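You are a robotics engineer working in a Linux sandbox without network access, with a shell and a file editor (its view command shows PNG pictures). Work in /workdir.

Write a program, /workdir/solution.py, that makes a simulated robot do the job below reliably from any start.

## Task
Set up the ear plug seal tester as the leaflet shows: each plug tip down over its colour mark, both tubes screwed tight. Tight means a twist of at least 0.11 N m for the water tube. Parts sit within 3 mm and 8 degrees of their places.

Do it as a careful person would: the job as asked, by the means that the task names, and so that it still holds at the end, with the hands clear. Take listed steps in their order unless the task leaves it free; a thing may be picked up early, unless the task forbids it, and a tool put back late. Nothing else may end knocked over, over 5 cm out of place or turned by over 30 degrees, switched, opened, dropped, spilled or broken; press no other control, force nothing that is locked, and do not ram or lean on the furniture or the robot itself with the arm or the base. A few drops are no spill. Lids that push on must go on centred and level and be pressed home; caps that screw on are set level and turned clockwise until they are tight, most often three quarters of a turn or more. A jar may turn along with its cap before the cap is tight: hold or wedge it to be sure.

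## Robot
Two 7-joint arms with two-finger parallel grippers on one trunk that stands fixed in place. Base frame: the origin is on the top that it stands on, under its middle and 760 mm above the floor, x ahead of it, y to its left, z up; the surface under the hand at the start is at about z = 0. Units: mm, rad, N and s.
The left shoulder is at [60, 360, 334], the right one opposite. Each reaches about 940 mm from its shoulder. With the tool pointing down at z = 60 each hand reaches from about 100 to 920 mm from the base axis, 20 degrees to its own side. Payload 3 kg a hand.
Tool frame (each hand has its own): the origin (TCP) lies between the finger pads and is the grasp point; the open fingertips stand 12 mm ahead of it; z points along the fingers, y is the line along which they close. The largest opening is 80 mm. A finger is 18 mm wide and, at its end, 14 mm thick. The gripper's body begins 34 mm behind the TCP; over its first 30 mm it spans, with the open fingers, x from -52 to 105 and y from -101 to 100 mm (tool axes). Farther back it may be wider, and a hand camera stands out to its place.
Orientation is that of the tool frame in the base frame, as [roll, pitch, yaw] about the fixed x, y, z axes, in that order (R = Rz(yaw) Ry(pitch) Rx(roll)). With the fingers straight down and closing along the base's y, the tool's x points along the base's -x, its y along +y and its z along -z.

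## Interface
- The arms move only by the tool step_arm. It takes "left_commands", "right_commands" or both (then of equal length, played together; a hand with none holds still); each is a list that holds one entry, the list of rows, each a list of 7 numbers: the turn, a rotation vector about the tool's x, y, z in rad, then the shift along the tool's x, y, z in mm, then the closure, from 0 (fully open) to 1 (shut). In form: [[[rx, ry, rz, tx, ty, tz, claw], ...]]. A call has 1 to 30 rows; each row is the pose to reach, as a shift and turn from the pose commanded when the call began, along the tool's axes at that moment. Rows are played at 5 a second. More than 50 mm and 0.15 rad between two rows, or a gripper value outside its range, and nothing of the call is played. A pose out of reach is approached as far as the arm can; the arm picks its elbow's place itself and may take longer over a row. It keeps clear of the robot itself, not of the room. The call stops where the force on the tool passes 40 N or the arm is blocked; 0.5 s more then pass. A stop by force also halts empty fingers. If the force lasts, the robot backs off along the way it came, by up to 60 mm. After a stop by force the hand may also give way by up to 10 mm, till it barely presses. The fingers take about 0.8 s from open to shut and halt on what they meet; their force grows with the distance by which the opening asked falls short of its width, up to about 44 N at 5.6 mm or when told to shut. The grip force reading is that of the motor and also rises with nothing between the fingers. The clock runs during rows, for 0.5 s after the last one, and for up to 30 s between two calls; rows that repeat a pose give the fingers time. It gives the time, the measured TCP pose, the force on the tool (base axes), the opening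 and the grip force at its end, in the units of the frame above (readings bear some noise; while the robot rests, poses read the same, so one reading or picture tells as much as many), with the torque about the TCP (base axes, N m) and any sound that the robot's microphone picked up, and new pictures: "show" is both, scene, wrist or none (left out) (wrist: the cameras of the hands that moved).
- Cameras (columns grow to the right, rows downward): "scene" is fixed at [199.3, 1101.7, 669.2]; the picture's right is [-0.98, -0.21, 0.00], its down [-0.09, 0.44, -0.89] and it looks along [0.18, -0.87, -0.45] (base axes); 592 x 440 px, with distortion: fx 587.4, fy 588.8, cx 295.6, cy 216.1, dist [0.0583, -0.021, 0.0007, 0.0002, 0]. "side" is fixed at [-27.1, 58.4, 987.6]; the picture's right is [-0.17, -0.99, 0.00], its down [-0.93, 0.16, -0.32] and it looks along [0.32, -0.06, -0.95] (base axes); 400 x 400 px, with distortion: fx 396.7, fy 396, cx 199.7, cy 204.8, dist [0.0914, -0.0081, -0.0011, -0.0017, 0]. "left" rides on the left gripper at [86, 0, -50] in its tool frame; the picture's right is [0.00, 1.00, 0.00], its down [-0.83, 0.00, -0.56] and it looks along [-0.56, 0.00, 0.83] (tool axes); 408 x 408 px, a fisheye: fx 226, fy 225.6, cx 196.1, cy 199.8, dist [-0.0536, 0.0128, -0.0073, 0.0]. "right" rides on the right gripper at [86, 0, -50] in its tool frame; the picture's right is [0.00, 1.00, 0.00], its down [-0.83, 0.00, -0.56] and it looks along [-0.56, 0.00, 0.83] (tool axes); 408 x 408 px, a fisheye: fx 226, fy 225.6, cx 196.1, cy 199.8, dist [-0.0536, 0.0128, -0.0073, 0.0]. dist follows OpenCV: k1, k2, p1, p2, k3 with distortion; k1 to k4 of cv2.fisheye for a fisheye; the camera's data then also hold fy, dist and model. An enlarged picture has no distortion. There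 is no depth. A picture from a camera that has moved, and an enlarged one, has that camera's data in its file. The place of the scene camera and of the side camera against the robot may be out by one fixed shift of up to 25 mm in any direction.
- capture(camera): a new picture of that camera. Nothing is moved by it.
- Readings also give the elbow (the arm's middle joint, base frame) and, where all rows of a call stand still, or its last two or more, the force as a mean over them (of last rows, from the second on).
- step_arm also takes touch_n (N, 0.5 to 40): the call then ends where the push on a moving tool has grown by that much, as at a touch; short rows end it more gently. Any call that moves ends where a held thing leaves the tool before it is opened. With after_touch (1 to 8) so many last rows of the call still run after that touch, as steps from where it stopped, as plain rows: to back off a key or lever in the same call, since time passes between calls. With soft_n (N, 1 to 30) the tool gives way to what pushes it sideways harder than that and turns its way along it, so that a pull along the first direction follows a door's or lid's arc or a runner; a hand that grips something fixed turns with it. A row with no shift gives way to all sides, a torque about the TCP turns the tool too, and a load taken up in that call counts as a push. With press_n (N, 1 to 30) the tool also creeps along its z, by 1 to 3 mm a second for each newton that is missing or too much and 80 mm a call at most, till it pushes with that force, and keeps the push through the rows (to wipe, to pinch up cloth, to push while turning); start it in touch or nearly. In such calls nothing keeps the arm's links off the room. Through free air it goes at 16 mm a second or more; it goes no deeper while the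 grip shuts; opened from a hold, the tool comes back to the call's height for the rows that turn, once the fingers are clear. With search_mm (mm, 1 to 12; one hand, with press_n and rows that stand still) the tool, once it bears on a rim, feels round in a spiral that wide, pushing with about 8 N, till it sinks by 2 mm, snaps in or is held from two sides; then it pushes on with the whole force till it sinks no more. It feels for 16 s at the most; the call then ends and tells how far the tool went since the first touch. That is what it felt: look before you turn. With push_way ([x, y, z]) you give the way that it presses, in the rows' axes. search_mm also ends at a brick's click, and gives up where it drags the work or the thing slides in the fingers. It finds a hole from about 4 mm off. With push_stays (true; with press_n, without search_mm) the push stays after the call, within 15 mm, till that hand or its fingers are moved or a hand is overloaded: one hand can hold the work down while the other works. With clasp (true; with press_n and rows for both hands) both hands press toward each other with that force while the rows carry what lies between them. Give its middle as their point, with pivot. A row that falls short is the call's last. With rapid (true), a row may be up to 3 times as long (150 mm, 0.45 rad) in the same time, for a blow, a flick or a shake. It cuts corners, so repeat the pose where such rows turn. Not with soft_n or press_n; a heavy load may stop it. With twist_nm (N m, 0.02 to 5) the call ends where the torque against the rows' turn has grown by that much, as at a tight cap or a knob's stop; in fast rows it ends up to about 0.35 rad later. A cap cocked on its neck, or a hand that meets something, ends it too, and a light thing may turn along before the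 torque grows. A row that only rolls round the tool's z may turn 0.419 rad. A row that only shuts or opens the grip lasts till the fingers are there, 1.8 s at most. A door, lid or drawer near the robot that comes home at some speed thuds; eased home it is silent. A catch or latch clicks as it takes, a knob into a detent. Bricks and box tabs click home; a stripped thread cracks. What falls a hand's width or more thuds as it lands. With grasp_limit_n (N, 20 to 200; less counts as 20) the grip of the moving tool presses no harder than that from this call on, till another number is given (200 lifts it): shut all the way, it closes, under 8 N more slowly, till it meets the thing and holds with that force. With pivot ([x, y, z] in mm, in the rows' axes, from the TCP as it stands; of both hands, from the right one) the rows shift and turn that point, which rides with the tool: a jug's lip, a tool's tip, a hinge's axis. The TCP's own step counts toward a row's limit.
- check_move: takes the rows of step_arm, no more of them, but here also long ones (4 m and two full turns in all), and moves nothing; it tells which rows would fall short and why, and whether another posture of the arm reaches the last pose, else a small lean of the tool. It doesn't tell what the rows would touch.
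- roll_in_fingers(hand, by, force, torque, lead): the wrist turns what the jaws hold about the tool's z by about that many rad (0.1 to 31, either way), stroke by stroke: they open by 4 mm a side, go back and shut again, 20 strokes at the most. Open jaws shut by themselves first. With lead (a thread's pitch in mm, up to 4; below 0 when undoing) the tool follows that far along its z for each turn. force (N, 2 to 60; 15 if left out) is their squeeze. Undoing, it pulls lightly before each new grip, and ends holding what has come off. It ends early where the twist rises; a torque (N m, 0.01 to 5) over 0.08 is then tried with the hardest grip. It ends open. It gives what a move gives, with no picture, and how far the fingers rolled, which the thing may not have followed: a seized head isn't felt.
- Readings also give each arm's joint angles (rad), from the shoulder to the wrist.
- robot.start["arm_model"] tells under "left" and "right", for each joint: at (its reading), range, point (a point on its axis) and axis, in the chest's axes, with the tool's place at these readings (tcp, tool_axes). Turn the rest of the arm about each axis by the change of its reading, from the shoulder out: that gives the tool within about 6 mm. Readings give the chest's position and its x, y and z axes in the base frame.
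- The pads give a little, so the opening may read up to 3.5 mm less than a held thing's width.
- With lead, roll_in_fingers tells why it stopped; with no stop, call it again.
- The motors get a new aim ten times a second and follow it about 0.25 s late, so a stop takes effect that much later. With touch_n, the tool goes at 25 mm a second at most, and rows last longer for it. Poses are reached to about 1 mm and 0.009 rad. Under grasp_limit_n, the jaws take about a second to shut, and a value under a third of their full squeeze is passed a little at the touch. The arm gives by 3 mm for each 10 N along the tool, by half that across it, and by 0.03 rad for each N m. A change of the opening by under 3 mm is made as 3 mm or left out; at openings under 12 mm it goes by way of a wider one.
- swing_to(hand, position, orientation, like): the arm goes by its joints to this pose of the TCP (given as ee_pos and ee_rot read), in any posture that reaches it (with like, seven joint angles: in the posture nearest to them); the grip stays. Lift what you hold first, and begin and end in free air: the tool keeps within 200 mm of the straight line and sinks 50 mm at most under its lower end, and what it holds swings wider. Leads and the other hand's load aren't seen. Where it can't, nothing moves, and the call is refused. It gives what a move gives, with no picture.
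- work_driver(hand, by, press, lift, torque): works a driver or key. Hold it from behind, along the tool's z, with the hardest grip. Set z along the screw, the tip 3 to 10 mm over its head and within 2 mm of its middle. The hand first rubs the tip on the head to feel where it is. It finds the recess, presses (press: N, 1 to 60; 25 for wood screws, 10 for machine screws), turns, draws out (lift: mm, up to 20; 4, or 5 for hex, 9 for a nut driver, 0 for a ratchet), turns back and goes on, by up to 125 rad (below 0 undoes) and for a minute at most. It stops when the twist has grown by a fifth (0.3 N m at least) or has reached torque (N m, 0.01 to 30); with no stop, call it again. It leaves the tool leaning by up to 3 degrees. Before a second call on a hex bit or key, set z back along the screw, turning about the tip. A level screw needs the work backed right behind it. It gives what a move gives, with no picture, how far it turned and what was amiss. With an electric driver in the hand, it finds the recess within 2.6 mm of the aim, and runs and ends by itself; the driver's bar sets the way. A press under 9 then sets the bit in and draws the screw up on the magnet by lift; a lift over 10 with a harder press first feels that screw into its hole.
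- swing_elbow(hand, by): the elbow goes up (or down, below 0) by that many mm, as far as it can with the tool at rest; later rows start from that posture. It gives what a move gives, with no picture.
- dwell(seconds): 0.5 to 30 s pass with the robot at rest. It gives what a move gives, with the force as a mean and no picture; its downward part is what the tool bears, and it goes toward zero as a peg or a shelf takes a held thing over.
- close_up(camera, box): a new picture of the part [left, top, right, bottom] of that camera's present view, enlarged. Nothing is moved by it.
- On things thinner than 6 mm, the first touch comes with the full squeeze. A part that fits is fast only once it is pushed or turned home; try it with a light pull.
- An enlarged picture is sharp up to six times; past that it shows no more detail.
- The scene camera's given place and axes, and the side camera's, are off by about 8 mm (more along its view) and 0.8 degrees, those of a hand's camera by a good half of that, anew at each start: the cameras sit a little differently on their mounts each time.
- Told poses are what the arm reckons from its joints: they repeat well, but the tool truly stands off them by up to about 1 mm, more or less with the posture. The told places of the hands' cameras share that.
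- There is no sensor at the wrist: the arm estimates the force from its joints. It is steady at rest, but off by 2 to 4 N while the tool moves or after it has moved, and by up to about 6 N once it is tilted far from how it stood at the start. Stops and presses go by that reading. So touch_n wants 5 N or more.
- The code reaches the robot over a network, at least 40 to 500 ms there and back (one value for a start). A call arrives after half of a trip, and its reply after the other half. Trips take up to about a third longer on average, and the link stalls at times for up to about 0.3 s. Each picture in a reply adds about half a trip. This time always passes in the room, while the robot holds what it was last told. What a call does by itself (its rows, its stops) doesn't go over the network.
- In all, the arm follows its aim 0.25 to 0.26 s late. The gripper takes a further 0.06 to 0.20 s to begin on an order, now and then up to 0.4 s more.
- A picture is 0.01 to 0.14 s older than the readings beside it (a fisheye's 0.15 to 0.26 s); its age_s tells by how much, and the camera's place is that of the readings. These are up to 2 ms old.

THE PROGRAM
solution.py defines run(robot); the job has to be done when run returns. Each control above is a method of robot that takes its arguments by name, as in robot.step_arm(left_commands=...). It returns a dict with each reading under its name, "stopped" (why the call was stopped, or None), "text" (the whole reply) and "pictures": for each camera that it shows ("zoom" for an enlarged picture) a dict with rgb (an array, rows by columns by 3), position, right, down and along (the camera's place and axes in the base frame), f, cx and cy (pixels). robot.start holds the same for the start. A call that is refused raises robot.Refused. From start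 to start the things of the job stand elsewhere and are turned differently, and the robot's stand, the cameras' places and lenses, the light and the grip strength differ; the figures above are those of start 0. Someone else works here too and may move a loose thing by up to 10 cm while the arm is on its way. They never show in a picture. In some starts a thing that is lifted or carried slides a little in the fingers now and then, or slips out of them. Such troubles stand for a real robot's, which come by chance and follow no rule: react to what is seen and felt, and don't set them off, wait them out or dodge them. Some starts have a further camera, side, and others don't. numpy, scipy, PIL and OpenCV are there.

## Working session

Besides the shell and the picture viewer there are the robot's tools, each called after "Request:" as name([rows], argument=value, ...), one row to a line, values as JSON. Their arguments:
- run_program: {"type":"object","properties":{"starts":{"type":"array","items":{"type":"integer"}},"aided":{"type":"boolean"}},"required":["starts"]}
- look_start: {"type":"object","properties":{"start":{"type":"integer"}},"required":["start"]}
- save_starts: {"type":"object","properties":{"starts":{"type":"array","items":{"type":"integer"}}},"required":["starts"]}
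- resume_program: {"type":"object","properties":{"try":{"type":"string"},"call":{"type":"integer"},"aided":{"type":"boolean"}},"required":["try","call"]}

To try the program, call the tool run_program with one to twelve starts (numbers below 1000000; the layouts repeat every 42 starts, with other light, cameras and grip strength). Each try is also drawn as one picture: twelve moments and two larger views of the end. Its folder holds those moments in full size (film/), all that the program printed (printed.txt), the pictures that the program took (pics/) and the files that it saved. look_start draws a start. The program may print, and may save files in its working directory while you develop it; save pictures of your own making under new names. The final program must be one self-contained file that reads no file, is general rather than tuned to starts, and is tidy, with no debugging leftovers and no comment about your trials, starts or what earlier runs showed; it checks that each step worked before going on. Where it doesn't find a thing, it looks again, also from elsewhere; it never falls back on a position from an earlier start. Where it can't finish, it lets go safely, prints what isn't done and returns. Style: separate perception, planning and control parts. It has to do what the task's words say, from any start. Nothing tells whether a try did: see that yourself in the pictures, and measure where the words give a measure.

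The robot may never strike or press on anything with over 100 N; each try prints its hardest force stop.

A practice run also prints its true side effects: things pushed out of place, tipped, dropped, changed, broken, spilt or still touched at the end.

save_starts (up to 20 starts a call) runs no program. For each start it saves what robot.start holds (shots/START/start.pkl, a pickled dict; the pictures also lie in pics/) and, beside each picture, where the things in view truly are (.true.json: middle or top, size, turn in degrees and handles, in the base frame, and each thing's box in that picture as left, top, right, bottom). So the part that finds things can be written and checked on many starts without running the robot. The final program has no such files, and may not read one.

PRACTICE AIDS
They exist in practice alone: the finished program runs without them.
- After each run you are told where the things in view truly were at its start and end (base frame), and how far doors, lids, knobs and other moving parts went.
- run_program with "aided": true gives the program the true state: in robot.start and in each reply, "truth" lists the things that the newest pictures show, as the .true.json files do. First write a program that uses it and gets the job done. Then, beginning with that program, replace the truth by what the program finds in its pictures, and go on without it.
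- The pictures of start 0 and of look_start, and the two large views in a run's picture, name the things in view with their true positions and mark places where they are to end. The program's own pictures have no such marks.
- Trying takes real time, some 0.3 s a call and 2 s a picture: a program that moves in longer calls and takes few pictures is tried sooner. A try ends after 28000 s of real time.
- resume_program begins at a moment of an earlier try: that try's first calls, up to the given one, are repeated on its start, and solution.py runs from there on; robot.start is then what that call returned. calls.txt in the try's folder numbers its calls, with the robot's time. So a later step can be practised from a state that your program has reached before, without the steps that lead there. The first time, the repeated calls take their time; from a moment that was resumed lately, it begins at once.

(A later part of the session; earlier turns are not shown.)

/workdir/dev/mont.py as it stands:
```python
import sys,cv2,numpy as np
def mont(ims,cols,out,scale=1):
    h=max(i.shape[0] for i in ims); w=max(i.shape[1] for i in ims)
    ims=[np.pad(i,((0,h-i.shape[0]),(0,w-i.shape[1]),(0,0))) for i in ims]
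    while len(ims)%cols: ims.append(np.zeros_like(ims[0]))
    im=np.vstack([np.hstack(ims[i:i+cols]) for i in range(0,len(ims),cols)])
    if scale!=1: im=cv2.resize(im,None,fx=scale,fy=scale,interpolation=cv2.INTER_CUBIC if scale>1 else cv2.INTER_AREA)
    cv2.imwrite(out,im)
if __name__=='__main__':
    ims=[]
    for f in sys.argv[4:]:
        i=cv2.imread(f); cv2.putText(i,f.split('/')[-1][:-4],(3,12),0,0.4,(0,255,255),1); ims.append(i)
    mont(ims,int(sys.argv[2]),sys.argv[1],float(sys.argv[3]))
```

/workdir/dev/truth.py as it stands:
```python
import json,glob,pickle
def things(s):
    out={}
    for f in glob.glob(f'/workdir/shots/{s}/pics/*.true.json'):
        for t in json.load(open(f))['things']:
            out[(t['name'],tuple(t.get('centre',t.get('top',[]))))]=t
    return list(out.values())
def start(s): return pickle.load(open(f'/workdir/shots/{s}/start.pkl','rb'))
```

View /workdir/tmp/a.png

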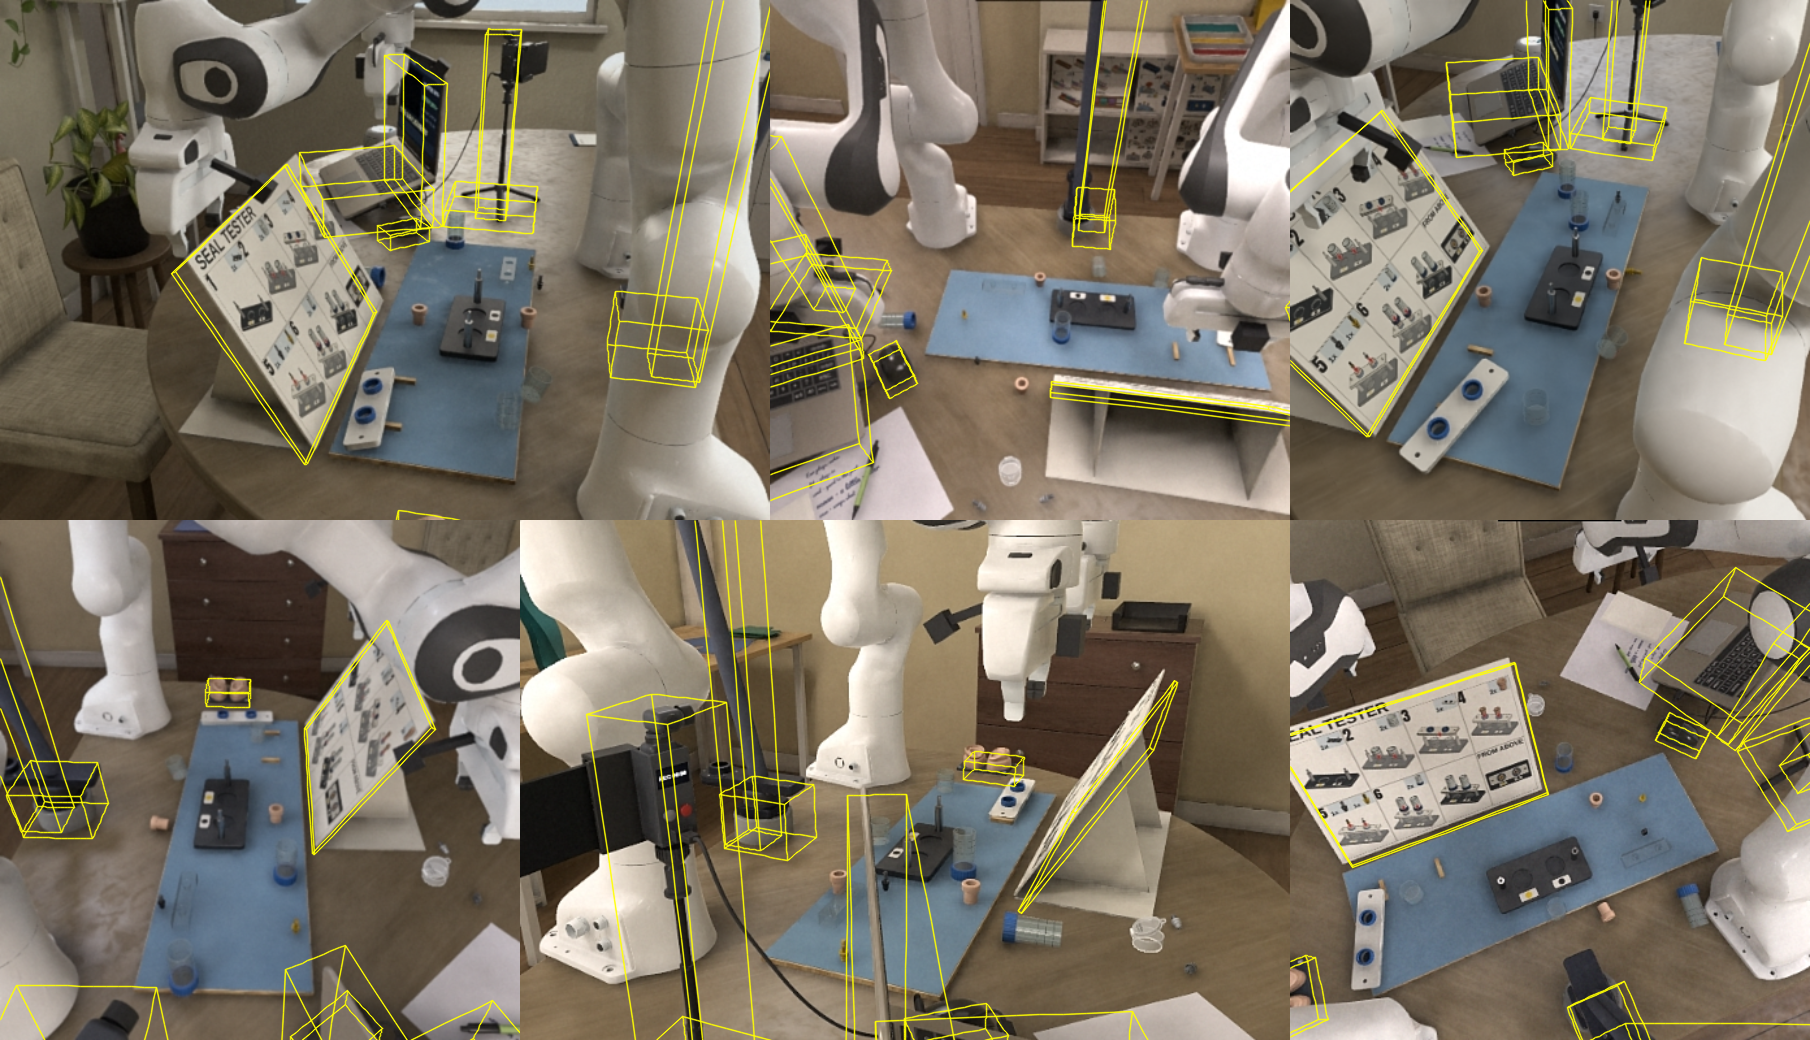

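```bash
mkdir -p /workdir/dev/src; cd /workdir/dev/src; cat > 00_head.py <<'E'
"""Sets up the ear plug seal tester: cups, deck, ear canals, plugs and water tubes, in that order.

Units are mm, rad, N and s. A pose is a 4 x 4 matrix in the base frame unless it is named otherwise.
"""
import heapq
import itertools
from dataclasses import dataclass, field

import cv2
import numpy as np
from scipy.optimize import least_squares
from scipy.spatial.transform import Rotation

# ======================================================================================
# Geometry
# ======================================================================================

X, Y, Z = np.eye(3)


def norm(v):
    return np.linalg.norm(v, axis=-1)


def unit(v):
    return v / np.maximum(norm(v), 1e-12)[..., None]


def turn(axis, angle, centre=(0.0, 0.0, 0.0)):
    """The pose (or poses, for many angles) that turns about an axis through a centre."""
    angle = np.asarray(angle, float)[..., None, None]
    cross = np.cross(np.eye(3), axis)
    out = np.tile(np.eye(4), angle.shape[:-2] + (1, 1))
    out[..., :3, :3] += np.sin(angle) * cross + (1 - np.cos(angle)) * (cross @ cross)
    out[..., :3, 3] = centre - out[..., :3, :3] @ centre
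    return out


def shift(offset):
    offset = np.asarray(offset, float)
    out = np.tile(np.eye(4), offset.shape[:-1] + (1, 1))
    out[..., :3, 3] = offset
    return out


def from_step(step):
    """The pose given by a rotation vector and a shift, six numbers in all."""
    out = shift(step[3:6])
    out[:3, :3] = cv2.Rodrigues(np.array(step[:3], float))[0]
    return out


def to_step(pose):
    return np.r_[Rotation.from_matrix(pose[:3, :3]).as_rotvec(), pose[:3, 3]]


def inverse(pose):
    return np.linalg.inv(pose)


def apply(pose, points):
    """Points (n, 3) carried by a pose, or by each of many poses."""
    return points @ np.swapaxes(pose[..., :3, :3], -1, -2) + pose[..., None, :3, 3]


def spot(pose, point=(0.0, 0.0, 0.0)):
    """Where one point of a posed frame lies."""
    return pose[..., :3, :3] @ np.asarray(point, float) + pose[..., :3, 3]


def angle_between(a, b):
    return np.arccos(np.clip(np.sum(unit(a) * unit(b), -1), -1, 1))


def swing(a, b, centre=(0.0, 0.0, 0.0)):
    """The least turn that takes direction a to direction b."""
    axis = np.cross(a, b)
    if norm(axis) < 1e-9:
        axis = np.cross(a, X if abs(a[0]) < 0.9 else Y)
    return turn(unit(axis), angle_between(a, b), centre)


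def along(origin, axis):
    """A pose at an origin whose z is the given axis."""
    return shift(origin) @ swing(Z, unit(np.asarray(axis, float)))


def heading(angle):
    return np.stack([np.cos(angle), np.sin(angle), np.zeros_like(angle, float)], -1)


def around(count):
    return np.linspace(-np.pi, np.pi, count, endpoint=False)


DOWN = turn(Y, np.pi)
E
cat > 40_kin.py <<'E'


# ======================================================================================
# Planning
# ======================================================================================

class Solid:
    """A box, or with `rounded` an upright cylinder, grown by `pad` on all sides."""

    def __init__(self, pose, half, rounded=False, pad=0.0, spacing=11.0):
        self.pose, self.half = pose, np.asarray(half, float)
        self.rounded, self.pad, self.spacing = rounded, pad, spacing

    def moved(self, pose):
        return Solid(pose @ self.pose, self.half, self.rounded, self.pad, self.spacing)

    def distance(self, points):
        local = np.abs((points - self.pose[:3, 3]) @ self.pose[:3, :3])
        if self.rounded:
            beyond = [np.hypot(local[..., 0], local[..., 1]) - self.half[0], local[..., 2] - self.half[2]]
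        else:
            beyond = [local[..., i] - self.half[i] for i in range(3)]
        outside = np.sqrt(sum(np.maximum(b, 0) ** 2 for b in beyond))
        return outside + np.minimum(np.maximum.reduce(beyond), 0) - self.pad

    def points(self):
        """Points along a box's edges, or over a cylinder's wall."""
        marks = [np.linspace(-h, h, int(np.ceil(2 * h / self.spacing)) + 1) for h in self.half]
        if self.rounded:
            ring = self.half[0] * heading(around(max(8, 3 * len(marks[0]))))
            return apply(self.pose, np.concatenate([ring + z * Z for z in marks[2]]))
        grid = np.stack(np.meshgrid(*marks), -1).reshape(-1, 3)
        return apply(self.pose, grid[np.isclose(np.abs(grid), self.half).sum(1) >= 2])


def block(x, y, z, **options):
    """The box that spans the given ranges."""
    span = np.sort(np.array([x, y, z], float))
    return Solid(shift(span.mean(1)), np.ptp(span, axis=1) / 2, **options)


def drum(radius, z, centre=(0.0, 0.0), **options):
    return Solid(shift([*centre, np.mean(z)]), [radius, radius, np.ptp(z) / 2], True, **options)


def hand_solids(gap):
    """The gripper in its tool frame: fingers, body, side box, camera and its stalk."""
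    solids = []
    for side in (-1, 1):
        solids.append(block((-9, 9), side * (gap / 2 + np.array([0, 14])), (-10, 12), spacing=6))
        solids.append(block((-10.5, 10.5), side * (gap / 2 + np.array([7, 24])), (-35, -8)))
    return solids + [
        block((-22, 22), (-102, 102), (-150, -34), spacing=24),
        block((-53, -22), (-18, 18), (-84, -35), spacing=18),
        Solid(shift([88, 0, -67]) @ turn(Y, -0.6), [15, 15, 14], spacing=15),
        block((22, 80), (-8, 8), (-100, -66), spacing=35)]


def room_solids(stand):
    """Keep-out zones: the robot's own mast, and the furnishings round the tester stand."""
    laptop = turn(Z, 0.45)
    furnishings = [
        Solid(shift([247, 135, 124]) @ turn(Y, 0.524), [2, 222, 153], pad=3),
        block((255, 365), (-87, 357), (-9, 135)),
        Solid(shift([180, -401, 8]) @ turn(Z, 0.68), [40, 21, 9], pad=9),
        Solid(shift([316, -590, 36]) @ laptop, [125, 170, 45], pad=5),
        Solid(shift([206, -640, 155]) @ laptop, [25, 170, 165], pad=10),
        block((-90, 130), (-650, -535), (-9, 410), pad=10),
        block((-104, 116), (-710, -505), (-9, 31)),
        block((-67, 9), (428, 540), (-9, 33), pad=2),
        block((-85, 27), (446, 522), (-9, 33), pad=2),
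        drum(24, (-9, 32), (361, -136))]
    mast = [block((-65, 62), (-50, 50), (0, 105)), block((-190, 5), (-35, 35), (0, 950), pad=10)]
    return [s.moved(stand) for s in furnishings] + mast


class Space:
    """The solids that one arm has to keep clear of; the table top at z = 0 is always among them."""

    def __init__(self, solids):
        self.solids = solids

    def near(self, points, reach):
        """Those solids that may lie within reach of some of the points."""
        flat = points.reshape(-1, 3)
        cells = np.unique(np.round(flat / 40), axis=0) * 40 if len(flat) > 400 else flat
        return [s for s in self.solids if s.distance(cells).min() < reach + 35]

    def distance(self, points, solids=None):
        out = points[..., 2].copy()
        for solid in self.solids if solids is None else solids:
            np.minimum(out, solid.distance(points), out=out)
        return out

    def clearance(self, body, poses, enough=40.0):
        """How far solids that ride on a frame stay from everything, at each pose of that frame."""
        out = np.full(len(poses), enough)
        back = inverse(poses)
        for piece in body:
            alive = np.flatnonzero(out > -8)
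            if not len(alive):
                break
            near = self.near(spot(poses[alive], spot(piece.pose)), norm(piece.half) + enough)
            gaps = [out[alive], self.distance(apply(poses[alive], piece.points()), near).min(1)]
            small = [s.points() for s in near if not s.pad and np.sort(s.half)[1] < 30]
            if small:
                gaps.append(piece.distance(apply(back[alive], np.concatenate(small))).min(1))
            out[alive] = np.minimum.reduce(gaps)
        return out


def signed_angle(axis, a, b):
    return np.arctan2(np.cross(a, b) @ axis, np.sum(a * b, -1) - (a @ axis) * (b @ axis))


def two_turns(first, second, a, b, branch):
    """Angles about two square axes, the second applied first, that take direction a to b."""
    a, b = np.broadcast_arrays(unit(a), unit(b))
    u, v = b @ first, a @ second
    rest = 1 - u * u - v * v
    w = branch * np.sqrt(np.where(rest > 0, rest, np.nan))
    between = np.stack([u, v, w], -1) @ np.array([first, second, np.cross(first, second)])
    return signed_angle(first, between, b), signed_angle(second, a, between)


class Chain:
    """One arm's kinematics and the balls that cover its links."""

    def __init__(self, model, chest):
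        self.at, self.limits = np.array(model["at"]), np.array(model["range"])
        self.points = apply(chest, np.array(model["point"]))
        self.axes = unit(np.array(model["axis"]) @ chest[:3, :3].T)
        tool = shift(model["tcp"])
        tool[:3, :3] = Rotation.from_matrix(np.array(model["tool_axes"]).T).as_matrix()
        self.tool_at = chest @ tool
        shoulder, _, upper, elbow, wrist, _, last = self.points
        forearm = self.axes[4] * np.sign(self.axes[4] @ (wrist - elbow))
        balls = [(2, shoulder + f * (upper - shoulder), 62) for f in (0.35, 0.6, 0.85)]
        balls += [(3, elbow + d * self.axes[3], 62) for d in (-50, 50)]
        balls += [(4, wrist - d * forearm, 60) for d in (290, 220, 0)]
        balls += [(4, wrist - d * forearm + 75 * self.axes[5], 52) for d in (150, 75, 0)]
        balls += [(5, last + d * self.tool_at[:3, 2], 52) for d in (-40, 15, 70)]
        self.ball_links, self.ball_centres, self.radii = (np.array(column) for column in zip(*balls))

    def joint(self, index, change):
        return turn(self.axes[index], change, self.points[index])

    def links(self, joints):
        moves = [self.joint(i, joints[..., i] - self.at[i]) for i in range(7)]
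        return list(itertools.accumulate(moves, np.matmul))

    def tool(self, joints):
        return self.links(joints)[-1] @ self.tool_at

    def balls(self, joints):
        links = self.links(joints)
        return np.stack([spot(links[i], c) for i, c in zip(self.ball_links, self.ball_centres)], -2)

    def pedestal(self):
        x, y, z = self.points[0]
        return [drum(76, (0, 145), (x, y), pad=1), block((x - 155, x - 20), (y - 92, y + 92), (0, 100), pad=1),
                drum(66, (0, z), (x, y), pad=1)]

    def solids(self, joints):
        """The moving links, as obstacles for the other arm."""
        shoulder = Solid(shift(self.points[0]), [70, 70, 30], True, pad=62)
        return [shoulder] + [Solid(shift(c), [0, 0, 0], pad=r + 10) for c, r in zip(self.balls(joints), self.radii)]

    def postures(self, pose, last=None):
        """Joint angles that reach a pose, for each of many angles of the last joint."""
        last = np.linspace(*self.limits[6], 64) if last is None else last
        shoulder, elbow, wrist = self.points[[0, 3, 4]]
        rest = pose @ inverse(self.tool_at) @ self.joint(6, self.at[6] - last)
        upper, lower = shoulder - elbow, wrist - elbow
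        reach = norm(spot(rest, wrist) - shoulder)
        cosine = (upper @ upper + lower @ lower - reach ** 2) / (2 * norm(upper) * norm(lower))
        bend = signed_angle(self.axes[3], lower, upper)
        q4 = bend - np.sign(bend) * np.arccos(np.where(np.abs(cosine) < 1, cosine, np.nan))
        found = []
        for wrist_branch, shoulder_branch in itertools.product((-1, 1), repeat=2):
            q5, q6 = two_turns(self.axes[4], self.axes[5], spot(inverse(rest), shoulder) - wrist,
                               spot(self.joint(3, -q4), shoulder) - wrist, wrist_branch)
            ball = (rest @ self.joint(5, -q6) @ self.joint(4, -q5) @ self.joint(3, -q4))[:, :3, :3]
            q1, q2 = two_turns(self.axes[0], self.axes[1], self.axes[2], ball @ self.axes[2], shoulder_branch)
            twist = (self.joint(1, -q2) @ self.joint(0, -q1))[:, :3, :3] @ ball
            q3 = signed_angle(self.axes[2], self.axes[1], twist @ self.axes[1])
            found.append(np.stack([q1, q2, q3, q4, q5, q6, last - self.at[6]], -1) + self.at)
        found = np.concatenate(found)
        found = found[np.isfinite(found).all(1)]
        middle = self.limits.mean(1)
        found = (found - middle + np.pi) % (2 * np.pi) - np.pi + middle
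        return found[self.slack(found).min(1) > 0.04]

    def follow(self, joints, pose):
        """The posture for a pose that is nearest to a given one, or None."""
        found = self.postures(pose, joints[6] + np.linspace(-0.6, 0.6, 25))
        return found[norm(found - joints).argmin()] if len(found) else None

    def slack(self, joints):
        """How far each joint is from its end; the stretched elbow counts as an end."""
        low = np.maximum(self.limits[:, 0], [-9, -9, -9, 0.68, -9, -9, -9])
        return np.minimum(joints - low, self.limits[:, 1] - joints)

    def strain(self, joints):
        """Low for postures with the elbow up and all joints far from their ends."""
        near_end = np.maximum(0, 1 - self.slack(joints) / 0.35)
        return 2.0 * (near_end ** 2).sum(-1) + 0.5 * joints[..., 2] ** 2 + 0.15 * joints[..., 4] ** 2


class Router:
    """Finds clear postures and joint paths for one arm and what rides on its tool."""

    def __init__(self, chain, space, body):
        self.chain, self.space, self.body = chain, space, body

    def link_clearance(self, joints):
        gaps = self.space.distance(self.chain.balls(joints)) - self.chain.radii
        return gaps[..., 1:].min(-1)

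    def posture(self, pose, near=None):
        """The easiest clear posture for a pose and its cost, or None."""
        found = self.chain.postures(pose)
        cost = self.chain.strain(found) + (0 if near is None else 0.15 * norm(found - near))
        best = np.argsort(cost)[:12]
        best = best[self.link_clearance(found[best]) > 12]
        return (found[best[0]], cost[best[0]]) if len(best) else None

    def is_clear(self, a, b):
        """Whether the straight joint path keeps a margin that grows with the distance from its ends."""
        joints = np.linspace(a, b, 4 + int(norm(b - a) / 0.04))
        if self.link_clearance(joints)[1:-1].min() < min(10, self.link_clearance(a) - 1):
            return False
        poses = self.chain.tool(joints)
        gaps = self.space.clearance(self.body, poses, 20.0)
        way = np.r_[0, np.cumsum(norm(np.diff(spot(poses), axis=0)))]
        need = np.minimum(np.minimum(gaps[0] + 0.1 * way, gaps[-1] + 0.1 * (way[-1] - way)) - 3, 14)
        return bool((gaps >= need).all())

    def route(self, start, goal, barred=()):
        """Postures from start to goal with clear straight paths between them, or None."""
        nodes = [start, goal]
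        for joints in (start, goal, (start + goal) / 2):
            for rise in (50, 120, 220, 330):
                nodes.append(self.chain.follow(joints, shift(rise * Z) @ self.chain.tool(joints)))
            nodes += [np.array([joints[0] + joints[2], lean, 0, bend, 0, np.pi - bend - lean, joints[6]])
                      for lean, bend in ((-0.6, 2.6), (-0.5, 2.1))]
        nodes = np.array([n for n in nodes if n is not None])
        usable = (self.space.clearance(self.body, self.chain.tool(nodes)) > 16) & (self.chain.slack(nodes).min(1) > 0)
        usable[:2] = True
        nodes = nodes[usable]
        queue, reached = [(0.0, 0.0, [0])], set()
        while queue:
            _, length, path = heapq.heappop(queue)
            here = path[-1]
            if here in reached:
                continue
            if len(path) > 1:
                leg = nodes[path[-2:]]
                if any(np.abs(leg - b).max() < 0.1 for b in barred) or not self.is_clear(*leg):
                    continue
            if here == 1:
                return nodes[path]
            reached.add(here)
            for other in set(range(len(nodes))) - reached:
                onward = length + 0.2 + norm(nodes[other] - nodes[here])
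                heapq.heappush(queue, (onward + norm(goal - nodes[other]), onward, path + [other]))
        return None
E
cd ..; cat > exp_ctl.py <<'E'

import pickle, time
MOUNT=shift([86.2,0,-50.2])@turn(Y,-0.598)@turn(Z,np.pi/2)
LOG=[]
def fproject(p,T,P):
    x,y,z=np.moveaxis(apply(inverse(T),np.atleast_2d(P)),-1,0)
    r=np.hypot(x,y)+1e-9; th=np.arctan2(r,z); k=p['dist']; t2=th*th
    td=th*(1+t2*(k[0]+t2*(k[1]+t2*(k[2]+t2*k[3]))))
    return np.stack([p['f']*x/r*td+p['cx'],p['fy']*y/r*td+p['cy']],-1)
LENS=dict(f=226.,fy=225.6,cx=196.1,cy=199.8,dist=[-0.0536,0.0128,-0.0073,0])
class A:
    last=None
    def __init__(s,robot,h):
        s.robot=robot;s.h=h;A.last=robot.start
        s.chain=Chain(robot.start['arm_model'][h],shift(robot.start['chest position']))
        s.T=s.meas(); s.gap=s.rd('finger_gap'); s.c=1. if s.rd('finger_force')>5 else float(np.clip(1-s.gap/80,0,1)); s.world=[]; s.load=[]
    def rd(s,k): return np.array(A.last[s.h+'_'+k])
    def q(s): return s.rd('joint angles')
    def meas(s):
        T=shift(s.rd('ee_pos')); T[:3,:3]=Rotation.from_euler('xyz',s.rd('ee_rot')).as_matrix(); return T
    def router(s):
        o=s.other
        sol=s.world+s.chain.pedestal()+o.chain.pedestal()+o.chain.solids(o.q())+[b.moved(o.T) for b in hand_solids(o.gap)]
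        return Router(s.chain,Space(sol),hand_solids(s.gap)+s.load)
    def call(s,name,**kw):
        r=getattr(s.robot,name)(**kw)
        if s.h+'_ee_pos' in r: A.last=r
        if 'truth' in r: A.truth=r['truth']
        return r
    def swing(s,T,q=None,v=False):
        R=s.router()
        if q is None:
            q=R.posture(T,s.q())
            if q is None: print('no posture',spot(T)); return False
            q=q[0]
        path=R.route(s.q(),q)
        if path is None: print('no route',spot(T)); return False
        for i,n in enumerate(path[1:]):
            P=T if i==len(path)-2 else s.chain.tool(n); t0=A.last['t']; q0=s.q(); w=time.time()
            try: s.call('swing_to',hand=s.h,position=spot(P).tolist(),orientation=Rotation.from_matrix(P[:3,:3]).as_euler('xyz').tolist(),like=n.tolist())
            except s.robot.Refused as e: print('REFUSED',e,q0,n); return False
            s.T=P
            if v or A.last['stopped'] or np.abs(s.q()-n).max()>0.1: print('swing',A.last['stopped'],'dq %.2f dt %.1f wall %.1f'%(np.abs(n-q0).max(),A.last['t']-t0,time.time()-w),'qerr',np.round(s.q()-n,2),s.err(),s.extra())
        return True
    def err(s): 
        e=to_step(inverse(s.T)@s.meas()); return np.round(np.r_[e[:3]*1000,e[3:]],1)
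    def extra(s): return [l for l in A.last['text'].split('\n') if not l.startswith(('t:','left_','right_','chest','head')) and 'joints allow' not in l]
    def brief(s): return f"t={A.last['t']} {A.last['stopped']} p={s.rd('ee_pos')} err={s.err()} F={s.rd('wrist_force')} T={s.rd('torque')} gap={s.rd('finger_gap')} gf={s.rd('finger_force')} {s.extra()}"
    def go(s,T=None,gap=None,step=30,astep=0.12,hold=0,v=False,**kw):
        T=s.T if T is None else T
        if gap is not None: s.c=1-gap/80; s.gap=gap
        while True:
            d=to_step(inverse(s.T)@T); n=int(max(1,np.ceil(norm(d[:3])/astep),np.ceil(norm(d[3:])/step))); m=min(n,30-hold)
            rows=[[*map(float,d*i/n),s.c] for i in range(1,m+1)]; rows+=[rows[-1]]*hold
            r=s.call('step_arm',**{s.h+'_commands':[rows]},**kw); s.T=s.T@from_step(d*m/n)
            short='out of reach' in r['text']
            if r['stopped'] or v or short: print('GO',v,s.brief())
            if r['stopped'] or short or 'press_n' in kw or 'soft_n' in kw: s.T=s.meas(); break
            if m==n: break
        if gap is not None: s.gap=float(s.rd('finger_gap'))
        return r
    def zoom(s,P,tag='',**info):
        uv=fproject(LENS,s.meas()@MOUNT,P); c=(uv.min(0)+uv.max(0))/2; h=np.clip(np.ptp(uv,axis=0).max()/2,34,200); c=np.clip(c,h,408-h)
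        r=s.call('close_up',camera=s.h,box=[int(v) for v in (*(c-h),*(c+h))])
        LOG.append(dict(tag=tag,hand=s.h,pic=r['pictures']['zoom'],read={k:v for k,v in A.last.items() if k not in('pictures','arm_model','truth')},truth=r.get('truth'),cmd=s.T.copy(),tool=s.meas(),**info))
    def ball(s,P,r,tag='',**info):
        s.zoom(np.array(P)+r*np.array([[1,0,0],[-1,0,0],[0,1,0],[0,-1,0]])@along(P,P-spot(s.meas()@MOUNT))[:3,:3].T,tag,**info)
    def best(s,poses,costs):
        R=s.router(); poses=np.array(poses); ok=R.space.clearance(R.body,poses)>15; best=None
        for i in np.argsort(costs):
            if best and costs[i]>best[0]: break
            if not ok[i]: continue
            p=R.posture(poses[i],s.q())
            if p and (best is None or p[1]+costs[i]<best[0]): best=(p[1]+costs[i],poses[i],p[0])
        return best
    def park(s):
        sg=1 if s.h=='left' else -1
        T=shift([330,sg*370,400])@DOWN
        if norm(spot(s.T)-spot(T))>5: s.swing(T)
def viewpose(P,dist,yaw,tilt,off=0,roll=0):
    R=turn(Z,yaw)@DOWN@turn(Y,tilt)@turn(X,roll)
    return shift(np.array(P)-spot(R@MOUNT@turn(X,off),[0,0,dist]))@R
def setup(robot,S=(294,0,9)):
    np.set_printoptions(precision=2,suppress=True,linewidth=200)
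    L=A(robot,'left');R=A(robot,'right');L.other=R;R.other=L;A.truth=robot.start.get('truth')
    S=shift(S)
    L.world=R.world=room_solids(S)+[b.moved(S) for b in [block((-89,151),(-350,350),(-9,0)),block((-45,45),(-95,95),(0,12)),drum(7,(0,76),(5,72)),drum(7,(0,76),(5,-72))]]
    return L,R
def dump(): pickle.dump(LOG,open('log.pkl','wb'))
def tr(name): return [(t['centre'],t['yaw'],t['tilt']) for t in A.truth if t['name']==name]
E
cat > mkexp.sh <<'E'
cat /workdir/dev/src/00_head.py /workdir/dev/src/40_kin.py /workdir/dev/exp_ctl.py - > /workdir/solution.py
E
sh mkexp.sh <<'E'
def run(robot):
    L,R=setup(robot)
    L.world.append(block((150,450),(-380,380),(0,85)))
    L.park();R.park()
    S=np.array([294,0,30.]); corners=block((244,344),(-100,100),(9,25)).points(); corners=np.r_[corners,[[299,80,90],[299,-80,90]]]
    for a,sg in ((L,-1),(R,1)):
        for i,(yaw,tilt,d,off) in enumerate([(0,0.3,230,0.3),(0,0,280,-0.1),(0,0,220,0.6),(1.57,0,240,0.2),(3.0,0.0,240,0.2),(1.57,0.6,260,0),(0,-0.4,330,0)]):
            if not a.swing(viewpose(S,d,sg*yaw,tilt,off),v=True): continue
            if i<2:
                for k in range(3): a.call('dwell',seconds=0.5); print('  dwell',A.last['t'],a.err())
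                q=a.q(); a.go(hold=10); print('  hold',a.q()-q,a.err())
                a.go(shift([0,0,60])@a.T); print('  up',a.q()-q,a.err()); a.go(shift([0,0,-60])@a.T); print('  dn',a.q()-q,a.err())
            a.call('dwell',seconds=1.0)
            w=time.time(); a.zoom(corners,'stand'); print('zoom wall',time.time()-w)
        for g in (0,80):
            a.go(gap=g,hold=4)
            a.zoom(apply(a.T,block((-9,9),(-g/2-20,g/2+20),(-20,15)).points()),'finger',gap=g)
        a.park()
    for a,sg,P,rad,tag in [(R,1,[394,-249,24],24,'canal'),(R,1,[377,-342,24],20,'plug'),(R,1,[332,-146,46],50,'tube'),(L,-1,[200,-217,15],20,'plug'),(L,-1,[381,230,27],95,'deck'),(R,-1,[240,287,29],32,'cup')]:
        P=np.array(P,float); a.other.park()
        for tilt,d in [(0.6,220),(0,210),(-0.3,280),(-0.55,380)]:
            ys=around(16); b=a.best([viewpose(P,d,y,tilt) for y in ys],0*ys)
            if b is None or not a.swing(b[1],b[2]): print('no view',tag,tilt); continue
            a.call('dwell',seconds=1.0)
            a.ball(P,rad+6,tag)
    dump()
E
cd ..; python3 -c "
import sys,time; sys.path.insert(0,'dev')
from truth import *
from solution import *
class Rb: start=start(1)
L,R=setup(Rb)
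for a in (L,R):
    print(a.chain.tool(a.q()), a.meas())
    t=time.time(); P=a.chain.postures(a.meas()); print(time.time()-t,len(P),np.abs(a.chain.tool(P)-a.meas()).max(), a.chain.follow(a.q(),a.meas()),a.q())
    r=a.router(); t=time.time(); g=r.posture(shift([330,370*(1 if a is L else -1),400])@DOWN); print(g,time.time()-t); print(r.route(a.q(),g[0]),time.time()-t)
"
```

```text
[[ -1.    -0.     0.   546.52]
 [ -0.     1.     0.   122.96]
 [ -0.     0.    -1.   275.27]
 [  0.     0.     0.     1.  ]] [[ -1.    0.    0.  545.7]
 [  0.    1.    0.  122.3]
 [  0.    0.   -1.  275.1]
 [  0.    0.    0.    1. ]]
0.005769014358520508 38 0.09351643284087174 [ 0.31  0.04  0.15  2.17 -0.01  0.93  0.46] [ 0.34  0.04  0.11  2.17 -0.01  0.93  0.46]
(array([-0.  , -0.95, -0.03,  2.68, -0.02,  1.42, -0.01]), np.float64(0.00040890654730182523)) 0.0075948238372802734
[[ 0.34  0.04  0.11  2.17 -0.01  0.93  0.46]
 [-0.   -0.95 -0.03  2.68 -0.02  1.42 -0.01]] 0.09088349342346191
[[  -1.     -0.      0.    587.05]
 [  -0.      1.     -0.   -351.18]
 [  -0.     -0.     -1.    270.45]
 [   0.      0.      0.      1.  ]] [[  -1.    -0.    -0.   587. ]
 [  -0.     1.     0.  -351.4]
 [   0.     0.    -1.   270.4]
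 [   0.     0.     0.     1. ]]
0.003416299819946289 38 0.06663696452454815 [-0.14  0.01  0.16  2.22 -0.    0.91  0.02] [ 0.01  0.01  0.01  2.23 -0.    0.91  0.02]
(array([-0.  , -0.95, -0.03,  2.68, -0.02,  1.42, -0.01]), np.float64(0.0004259286023538177)) 0.004106044769287109
[[ 0.01  0.01  0.01  2.23 -0.    0.91  0.02]
 [-0.   -0.95 -0.03  2.68 -0.02  1.42 -0.01]] 0.06906008720397949
```

Request:
run_program(starts=[1], aided=true)

```text
start 1: the program ran to its end; ended at 227 s after 147 calls; force stops 0; side effects: none; picture: runs/008_start1/film.png
truly, at the start (base frame, mm): tester deck middle [381.0, 230.0, 27.0], turned -90.0 degrees; drip cup middle [302.0, 329.0, 29.0], turned -4.0 degrees; model ear canal middle [499.0, -135.0, 15.0], turned 57.0 degrees; test ear plug middle [200.0, -217.0, 15.0], turned 132.0 degrees; drip cup middle [240.0, 287.0, 29.0], turned 158.0 degrees; model ear canal middle [394.0, -249.0, 24.0], turned 60.0 degrees; test ear plug middle [377.0, -342.0, 24.0], turned -10.0 degrees; water tube middle [332.0, -146.0, 46.0], turned 6.0 degrees; water tube middle [308.0, -297.0, 46.0], turned 110.0 degrees; tester leaflet middle [560.0, 135.0, 133.0], turned -90.0 degrees; usb plug middle [540.0, -426.0, 47.0], turned -154.0 degrees; right key middle [552.0, -481.0, 58.0], slid to -0.0 (shut 0.0, open 1.0); laptop power plug middle [463.0, -468.0, 78.0], turned -154.0 degrees; esc key middle [540.0, -499.0, 64.0], slid to -0.0 (shut 0.0, open 1.0); enter key middle [521.0, -502.0, 71.0], slid to -0.0 (shut 0.0, open 1.0); down key middle [560.0, -498.0, 58.0], slid to -0.0 (shut 0.0, open 1.0)
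truly, at the end (base frame, mm): tester deck middle [381.0, 230.0, 27.0], turned -90.0 degrees; drip cup middle [302.0, 329.0, 29.0], turned -4.0 degrees; model ear canal middle [499.0, -135.0, 15.0], turned 57.0 degrees; test ear plug middle [200.0, -217.0, 15.0], turned 132.0 degrees; drip cup middle [240.0, 287.0, 29.0], turned 158.0 degrees; model ear canal middle [394.0, -249.0, 24.0], turned 60.0 degrees; test ear plug middle [377.0, -342.0, 24.0], turned -10.0 degrees; water tube middle [332.0, -146.0, 46.0], turned 6.0 degrees; water tube middle [308.0, -297.0, 46.0], turned 110.0 degrees; tester leaflet middle [560.0, 135.0, 133.0], turned -90.0 degrees; blue parts board middle [325.0, 0.0, 14.0], turned -90.0 degrees; tester stand middle [294.0, 0.0, 47.0], turned -90.0 degrees; ear plug case lid middle [653.0, -137.0, 28.0], turned to 26.0 degrees (shut 0.0, open 170.0); ear plug case middle [655.0, -136.0, 8.0], turned -73.0 degrees; demonstration ear block middle [265.0, 484.0, 21.0], turned -90.0 degrees
truly, parts that move: right key slides from 0 (shut) to 1 (open) mm: -0 at the start, -0 to -0 on the way, -0 at the end; esc key slides from 0 (shut) to 1 (open) mm: -0 at the start, -0 to -0 on the way, -0 at the end; enter key slides from 0 (shut) to 1 (open) mm: -0 at the start, -0 to -0 on the way, -0 at the end; down key slides from 0 (shut) to 1 (open) mm: -0 at the start, -0 to -0 on the way, -0 at the end; slash key slides from 0 (shut) to 1 (open) mm: -0 at the start, -0 to -0 on the way, -0 at the end; camera swivel arm turns from -90 (shut) to 90 (open) degrees: -0 at the start, -0 to -0 on the way, -0 at the end; camera head turns from -45 (shut) to 45 (open) degrees: -0 at the start, -0 to -0 on the way, -0 at the end; ear plug case lid turns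 from 0 (shut) to 170 (open) degrees: 26 at the start, 26 to 26 on the way, 26 at the end
6 dt 3.2 wall 2.3 qerr [-0.11 -0.01  0.11 -0.   -0.02  0.01  0.01] [-1.6  4.   2.6 -0.5  0.3 -0.6] []
zoom wall 0.9746494293212891
swing None dq 1.37 dt 2.8 wall 2.3 qerr [-0.01  0.    0.01  0.    0.   -0.    0.  ] [-1.6  0.  -1.4 -0.   0.   0.3] []
zoom wall 1.6053590774536133
swing None dq 1.45 dt 2.9 wall 1.7 qerr [-0.02  0.    0.02 -0.    0.01  0.01 -0.01] [ 3.6 -3.   3.6 -0.1 -0.6  0.3] []
zoom wall 1.1020591259002686
swing None dq 1.73 dt 3.2 wall 2.3 qerr [-0.01  0.    0.02 -0.   -0.    0.    0.  ] [ 0.4  2.  -1.2 -0.3 -0.1  0. ] []
zoom wall 1.0910372734069824
no posture [115.62   0.   196.19]
swing None dq 1.05 dt 2.5 wall 1.9 qerr [-0.05  0.    0.06 -0.   -0.01  0.    0.01] [ 5.1 -2.   1.5  0.1  0.6  0.1] []
  dwell 57.9 [ 1.1 -1.   1.5 -0.1  0.2 -0.2]
  dwell 59.0 [ 1.1 -1.   1.5 -0.1  0.2 -0.2]
  dwell 60.1 [ 1.1 -1.   1.5 -0.1  0.2 -0.2]
  hold [0. 0. 0. 0. 0. 0. 0.] [ 1.1 -1.   1.5 -0.1  0.2 -0.2]
  up [-0.01 -0.1   0.   -0.04 -0.02  0.15  0.04] [ 1.1 -3.   1.5  0.  -0.1 -0.8]
  dn [-0.01  0.    0.01 -0.    0.    0.    0.  ] [ 1.1  1.   1.5 -0.4 -0.   0.1]
zoom wall 1.0676138401031494
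swing None dq 0.54 dt 1.7 wall 1.2 qerr [-0.04 -0.    0.04  0.    0.02 -0.   -0.01] [ 0.6 -2.   1.6  0.  -0.4 -0.2] []
  dwell 69.2 [-0.4  2.   1.6 -0.3 -0.2 -0.2]
  dwell 70.3 [-0.4  2.   1.6 -0.3 -0.2 -0.2]
  dwell 71.4 [-0.4  2.   1.6 -0.3 -0.2 -0.2]
  hold [0. 0. 0. 0. 0. 0. 0.] [-0.4  2.   1.6 -0.3 -0.2 -0.2]
  up [ 0.03 -0.14 -0.03 -0.06 -0.    0.19  0.  ] [-1.6 -0.   1.6  0.1  0.2 -0.3]
  dn [ 0.01  0.   -0.01 -0.   -0.    0.    0.01] [-0.4  2.   1.6  0.2  0.2  0.1]
zoom wall 1.1295177936553955
swing None dq 1.47 dt 3.2 wall 2.1 qerr [-0.38 -0.02  0.37 -0.   -0.03  0.    0.02] [ 2.6 -0.  -1.6 -0.2 -0.4  0.4] []
zoom wall 0.965639591217041
swing None dq 1.39 dt 2.9 wall 1.7 qerr [-0.03 -0.    0.03  0.    0.   -0.   -0.  ] [ 3.6 -0.  -4.6  0.2  0.3  0. ] []
zoom wall 1.5595123767852783
swing None dq 1.45 dt 2.9 wall 1.9 qerr [ 0.06  0.   -0.06 -0.   -0.01  0.    0.  ] [ 0.6 -2.  -3.6  0.2  0.4  0.5] []
zoom wall 1.0373873710632324
swing None dq 1.72 dt 3.3 wall 2.6 qerr [ 0.01 -0.   -0.    0.   -0.   -0.   -0.  ] [ 1.9 -2.  -0.5  0.4 -0.2 -0.1] []
zoom wall 0.9874417781829834
no posture [115.62   0.   196.19]
swing None dq 2.27 dt 4.9 wall 3.3 qerr [ 0.11  0.   -0.12 -0.   -0.    0.01  0.  ] [-4.4  2.   1.2  0.3 -0.2 -0.2] []
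REFUSED it found no way there; nothing moved [1.04 0.61 0.07 1.68 0.67 1.01 1.08] [1.06 0.49 0.13 1.74 0.26 1.01 0.26]
no view cup 0
```

```bash
cd /workdir; cut -c1-220 $(ls -d runs/*/ | tail -1)printed.txt
```

```text
swing None dq 1.05 dt 2.5 wall 1.7 qerr [-0.08  0.    0.08 -0.   -0.01  0.    0.  ] [-3.3  2.   5.3  0.5 -0.8  0.6] []
  dwell 8.5 [ 0.2  0.   4.4  0.5 -0.4  0.1]
  dwell 9.6 [ 0.2  0.   4.4  0.4 -0.4  0.2]
  dwell 10.6 [ 0.2  0.   4.4  0.4 -0.4  0.2]
  hold [0. 0. 0. 0. 0. 0. 0.] [ 0.2  0.   4.4  0.4 -0.4  0.2]
  up [-0.01 -0.1   0.   -0.04 -0.02  0.15  0.03] [ 0.5 -1.   3.4  0.1  0.4 -0.5]
  dn [-0.01  0.    0.01  0.    0.    0.   -0.  ] [ 0.2  2.   4.4 -0.3  0.1  0.1]
zoom wall 1.2719078063964844
swing None dq 0.54 dt 1.6 wall 1.2 qerr [-0.05 -0.    0.06  0.    0.03  0.   -0.02] [ 1.6  1.   0.6  0.3  0.3 -0.2] []
  dwell 19.8 [ 1.6  0.   0.6  0.  -0.1  0.2]
  dwell 20.9 [ 1.6  0.   0.6  0.  -0.1  0.2]
  dwell 21.9 [ 1.6  0.   0.6  0.  -0.1  0.2]
  hold [0. 0. 0. 0. 0. 0. 0.] [ 1.6  0.   0.6  0.  -0.1  0.2]
  up [ 0.04 -0.14 -0.04 -0.06 -0.01  0.2   0.  ] [ 1.6 -1.  -0.4  0.1  0.6  0.2]
  dn [ 0.02 -0.   -0.02  0.   -0.01  0.    0.01] [ 1.6 -0.  -0.4 -0.2  0.4  0. ]
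zoom wall 1.1572511196136475
swing None dq 1.46 dt 3.2 wall 2.3 qerr [-0.11 -0.01  0.11 -0.   -0.02  0.01  0.01] [-1.6  4.   2.6 -0.5  0.3 -0.6] []
zoom wall 0.9746494293212891
swing None dq 1.37 dt 2.8 wall 2.3 qerr [-0.01  0.    0.01  0.    0.   -0.    0.  ] [-1.6  0.  -1.4 -0.   0.   0.3] []
zoom wall 1.6053590774536133
swing None dq 1.45 dt 2.9 wall 1.7 qerr [-0.02  0.    0.02 -0.    0.01  0.01 -0.01] [ 3.6 -3.   3.6 -0.1 -0.6  0.3] []
zoom wall 1.1020591259002686
swing None dq 1.73 dt 3.2 wall 2.3 qerr [-0.01  0.    0.02 -0.   -0.    0.    0.  ] [ 0.4  2.  -1.2 -0.3 -0.1  0. ] []
zoom wall 1.0910372734069824
no posture [115.62   0.   196.19]
swing None dq 1.05 dt 2.5 wall 1.9 qerr [-0.05  0.    0.06 -0.   -0.01  0.    0.01] [ 5.1 -2.   1.5  0.1  0.6  0.1] []
  dwell 57.9 [ 1.1 -1.   1.5 -0.1  0.2 -0.2]
  dwell 59.0 [ 1.1 -1.   1.5 -0.1  0.2 -0.2]
  dwell 60.1 [ 1.1 -1.   1.5 -0.1  0.2 -0.2]
  hold [0. 0. 0. 0. 0. 0. 0.] [ 1.1 -1.   1.5 -0.1  0.2 -0.2]
  up [-0.01 -0.1   0.   -0.04 -0.02  0.15  0.04] [ 1.1 -3.   1.5  0.  -0.1 -0.8]
  dn [-0.01  0.    0.01 -0.    0.    0.    0.  ] [ 1.1  1.   1.5 -0.4 -0.   0.1]
zoom wall 1.0676138401031494
swing None dq 0.54 dt 1.7 wall 1.2 qerr [-0.04 -0.    0.04  0.    0.02 -0.   -0.01] [ 0.6 -2.   1.6  0.  -0.4 -0.2] []
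  dwell 69.2 [-0.4  2.   1.6 -0.3 -0.2 -0.2]
  dwell 70.3 [-0.4  2.   1.6 -0.3 -0.2 -0.2]
  dwell 71.4 [-0.4  2.   1.6 -0.3 -0.2 -0.2]
  hold [0. 0. 0. 0. 0. 0. 0.] [-0.4  2.   1.6 -0.3 -0.2 -0.2]
  up [ 0.03 -0.14 -0.03 -0.06 -0.    0.19  0.  ] [-1.6 -0.   1.6  0.1  0.2 -0.3]
  dn [ 0.01  0.   -0.01 -0.   -0.    0.    0.01] [-0.4  2.   1.6  0.2  0.2  0.1]
zoom wall 1.1295177936553955
swing None dq 1.47 dt 3.2 wall 2.1 qerr [-0.38 -0.02  0.37 -0.   -0.03  0.    0.02] [ 2.6 -0.  -1.6 -0.2 -0.4  0.4] []
zoom wall 0.965639591217041
swing None dq 1.39 dt 2.9 wall 1.7 qerr [-0.03 -0.    0.03  0.    0.   -0.   -0.  ] [ 3.6 -0.  -4.6  0.2  0.3  0. ] []
zoom wall 1.5595123767852783
swing None dq 1.45 dt 2.9 wall 1.9 qerr [ 0.06  0.   -0.06 -0.   -0.01  0.    0.  ] [ 0.6 -2.  -3.6  0.2  0.4  0.5] []
zoom wall 1.0373873710632324
swing None dq 1.72 dt 3.3 wall 2.6 qerr [ 0.01 -0.   -0.    0.   -0.   -0.   -0.  ] [ 1.9 -2.  -0.5  0.4 -0.2 -0.1] []
zoom wall 0.9874417781829834
no posture [115.62   0.   196.19]
swing None dq 2.27 dt 4.9 wall 3.3 qerr [ 0.11  0.   -0.12 -0.   -0.    0.01  0.  ] [-4.4  2.   1.2  0.3 -0.2 -0.2] []
REFUSED it found no way there; nothing moved [1.04 0.61 0.07 1.68 0.67 1.01 1.08] [1.06 0.49 0.13 1.74 0.26 1.01 0.26]
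no view cup 0
```

```bash
cd /workdir; python3 dev/mont.py tmp/a.png 5 0.9 $(ls runs/008_start1/pics/*zoom.png | tail -21 | head -20)
```

```text
(no output)
```

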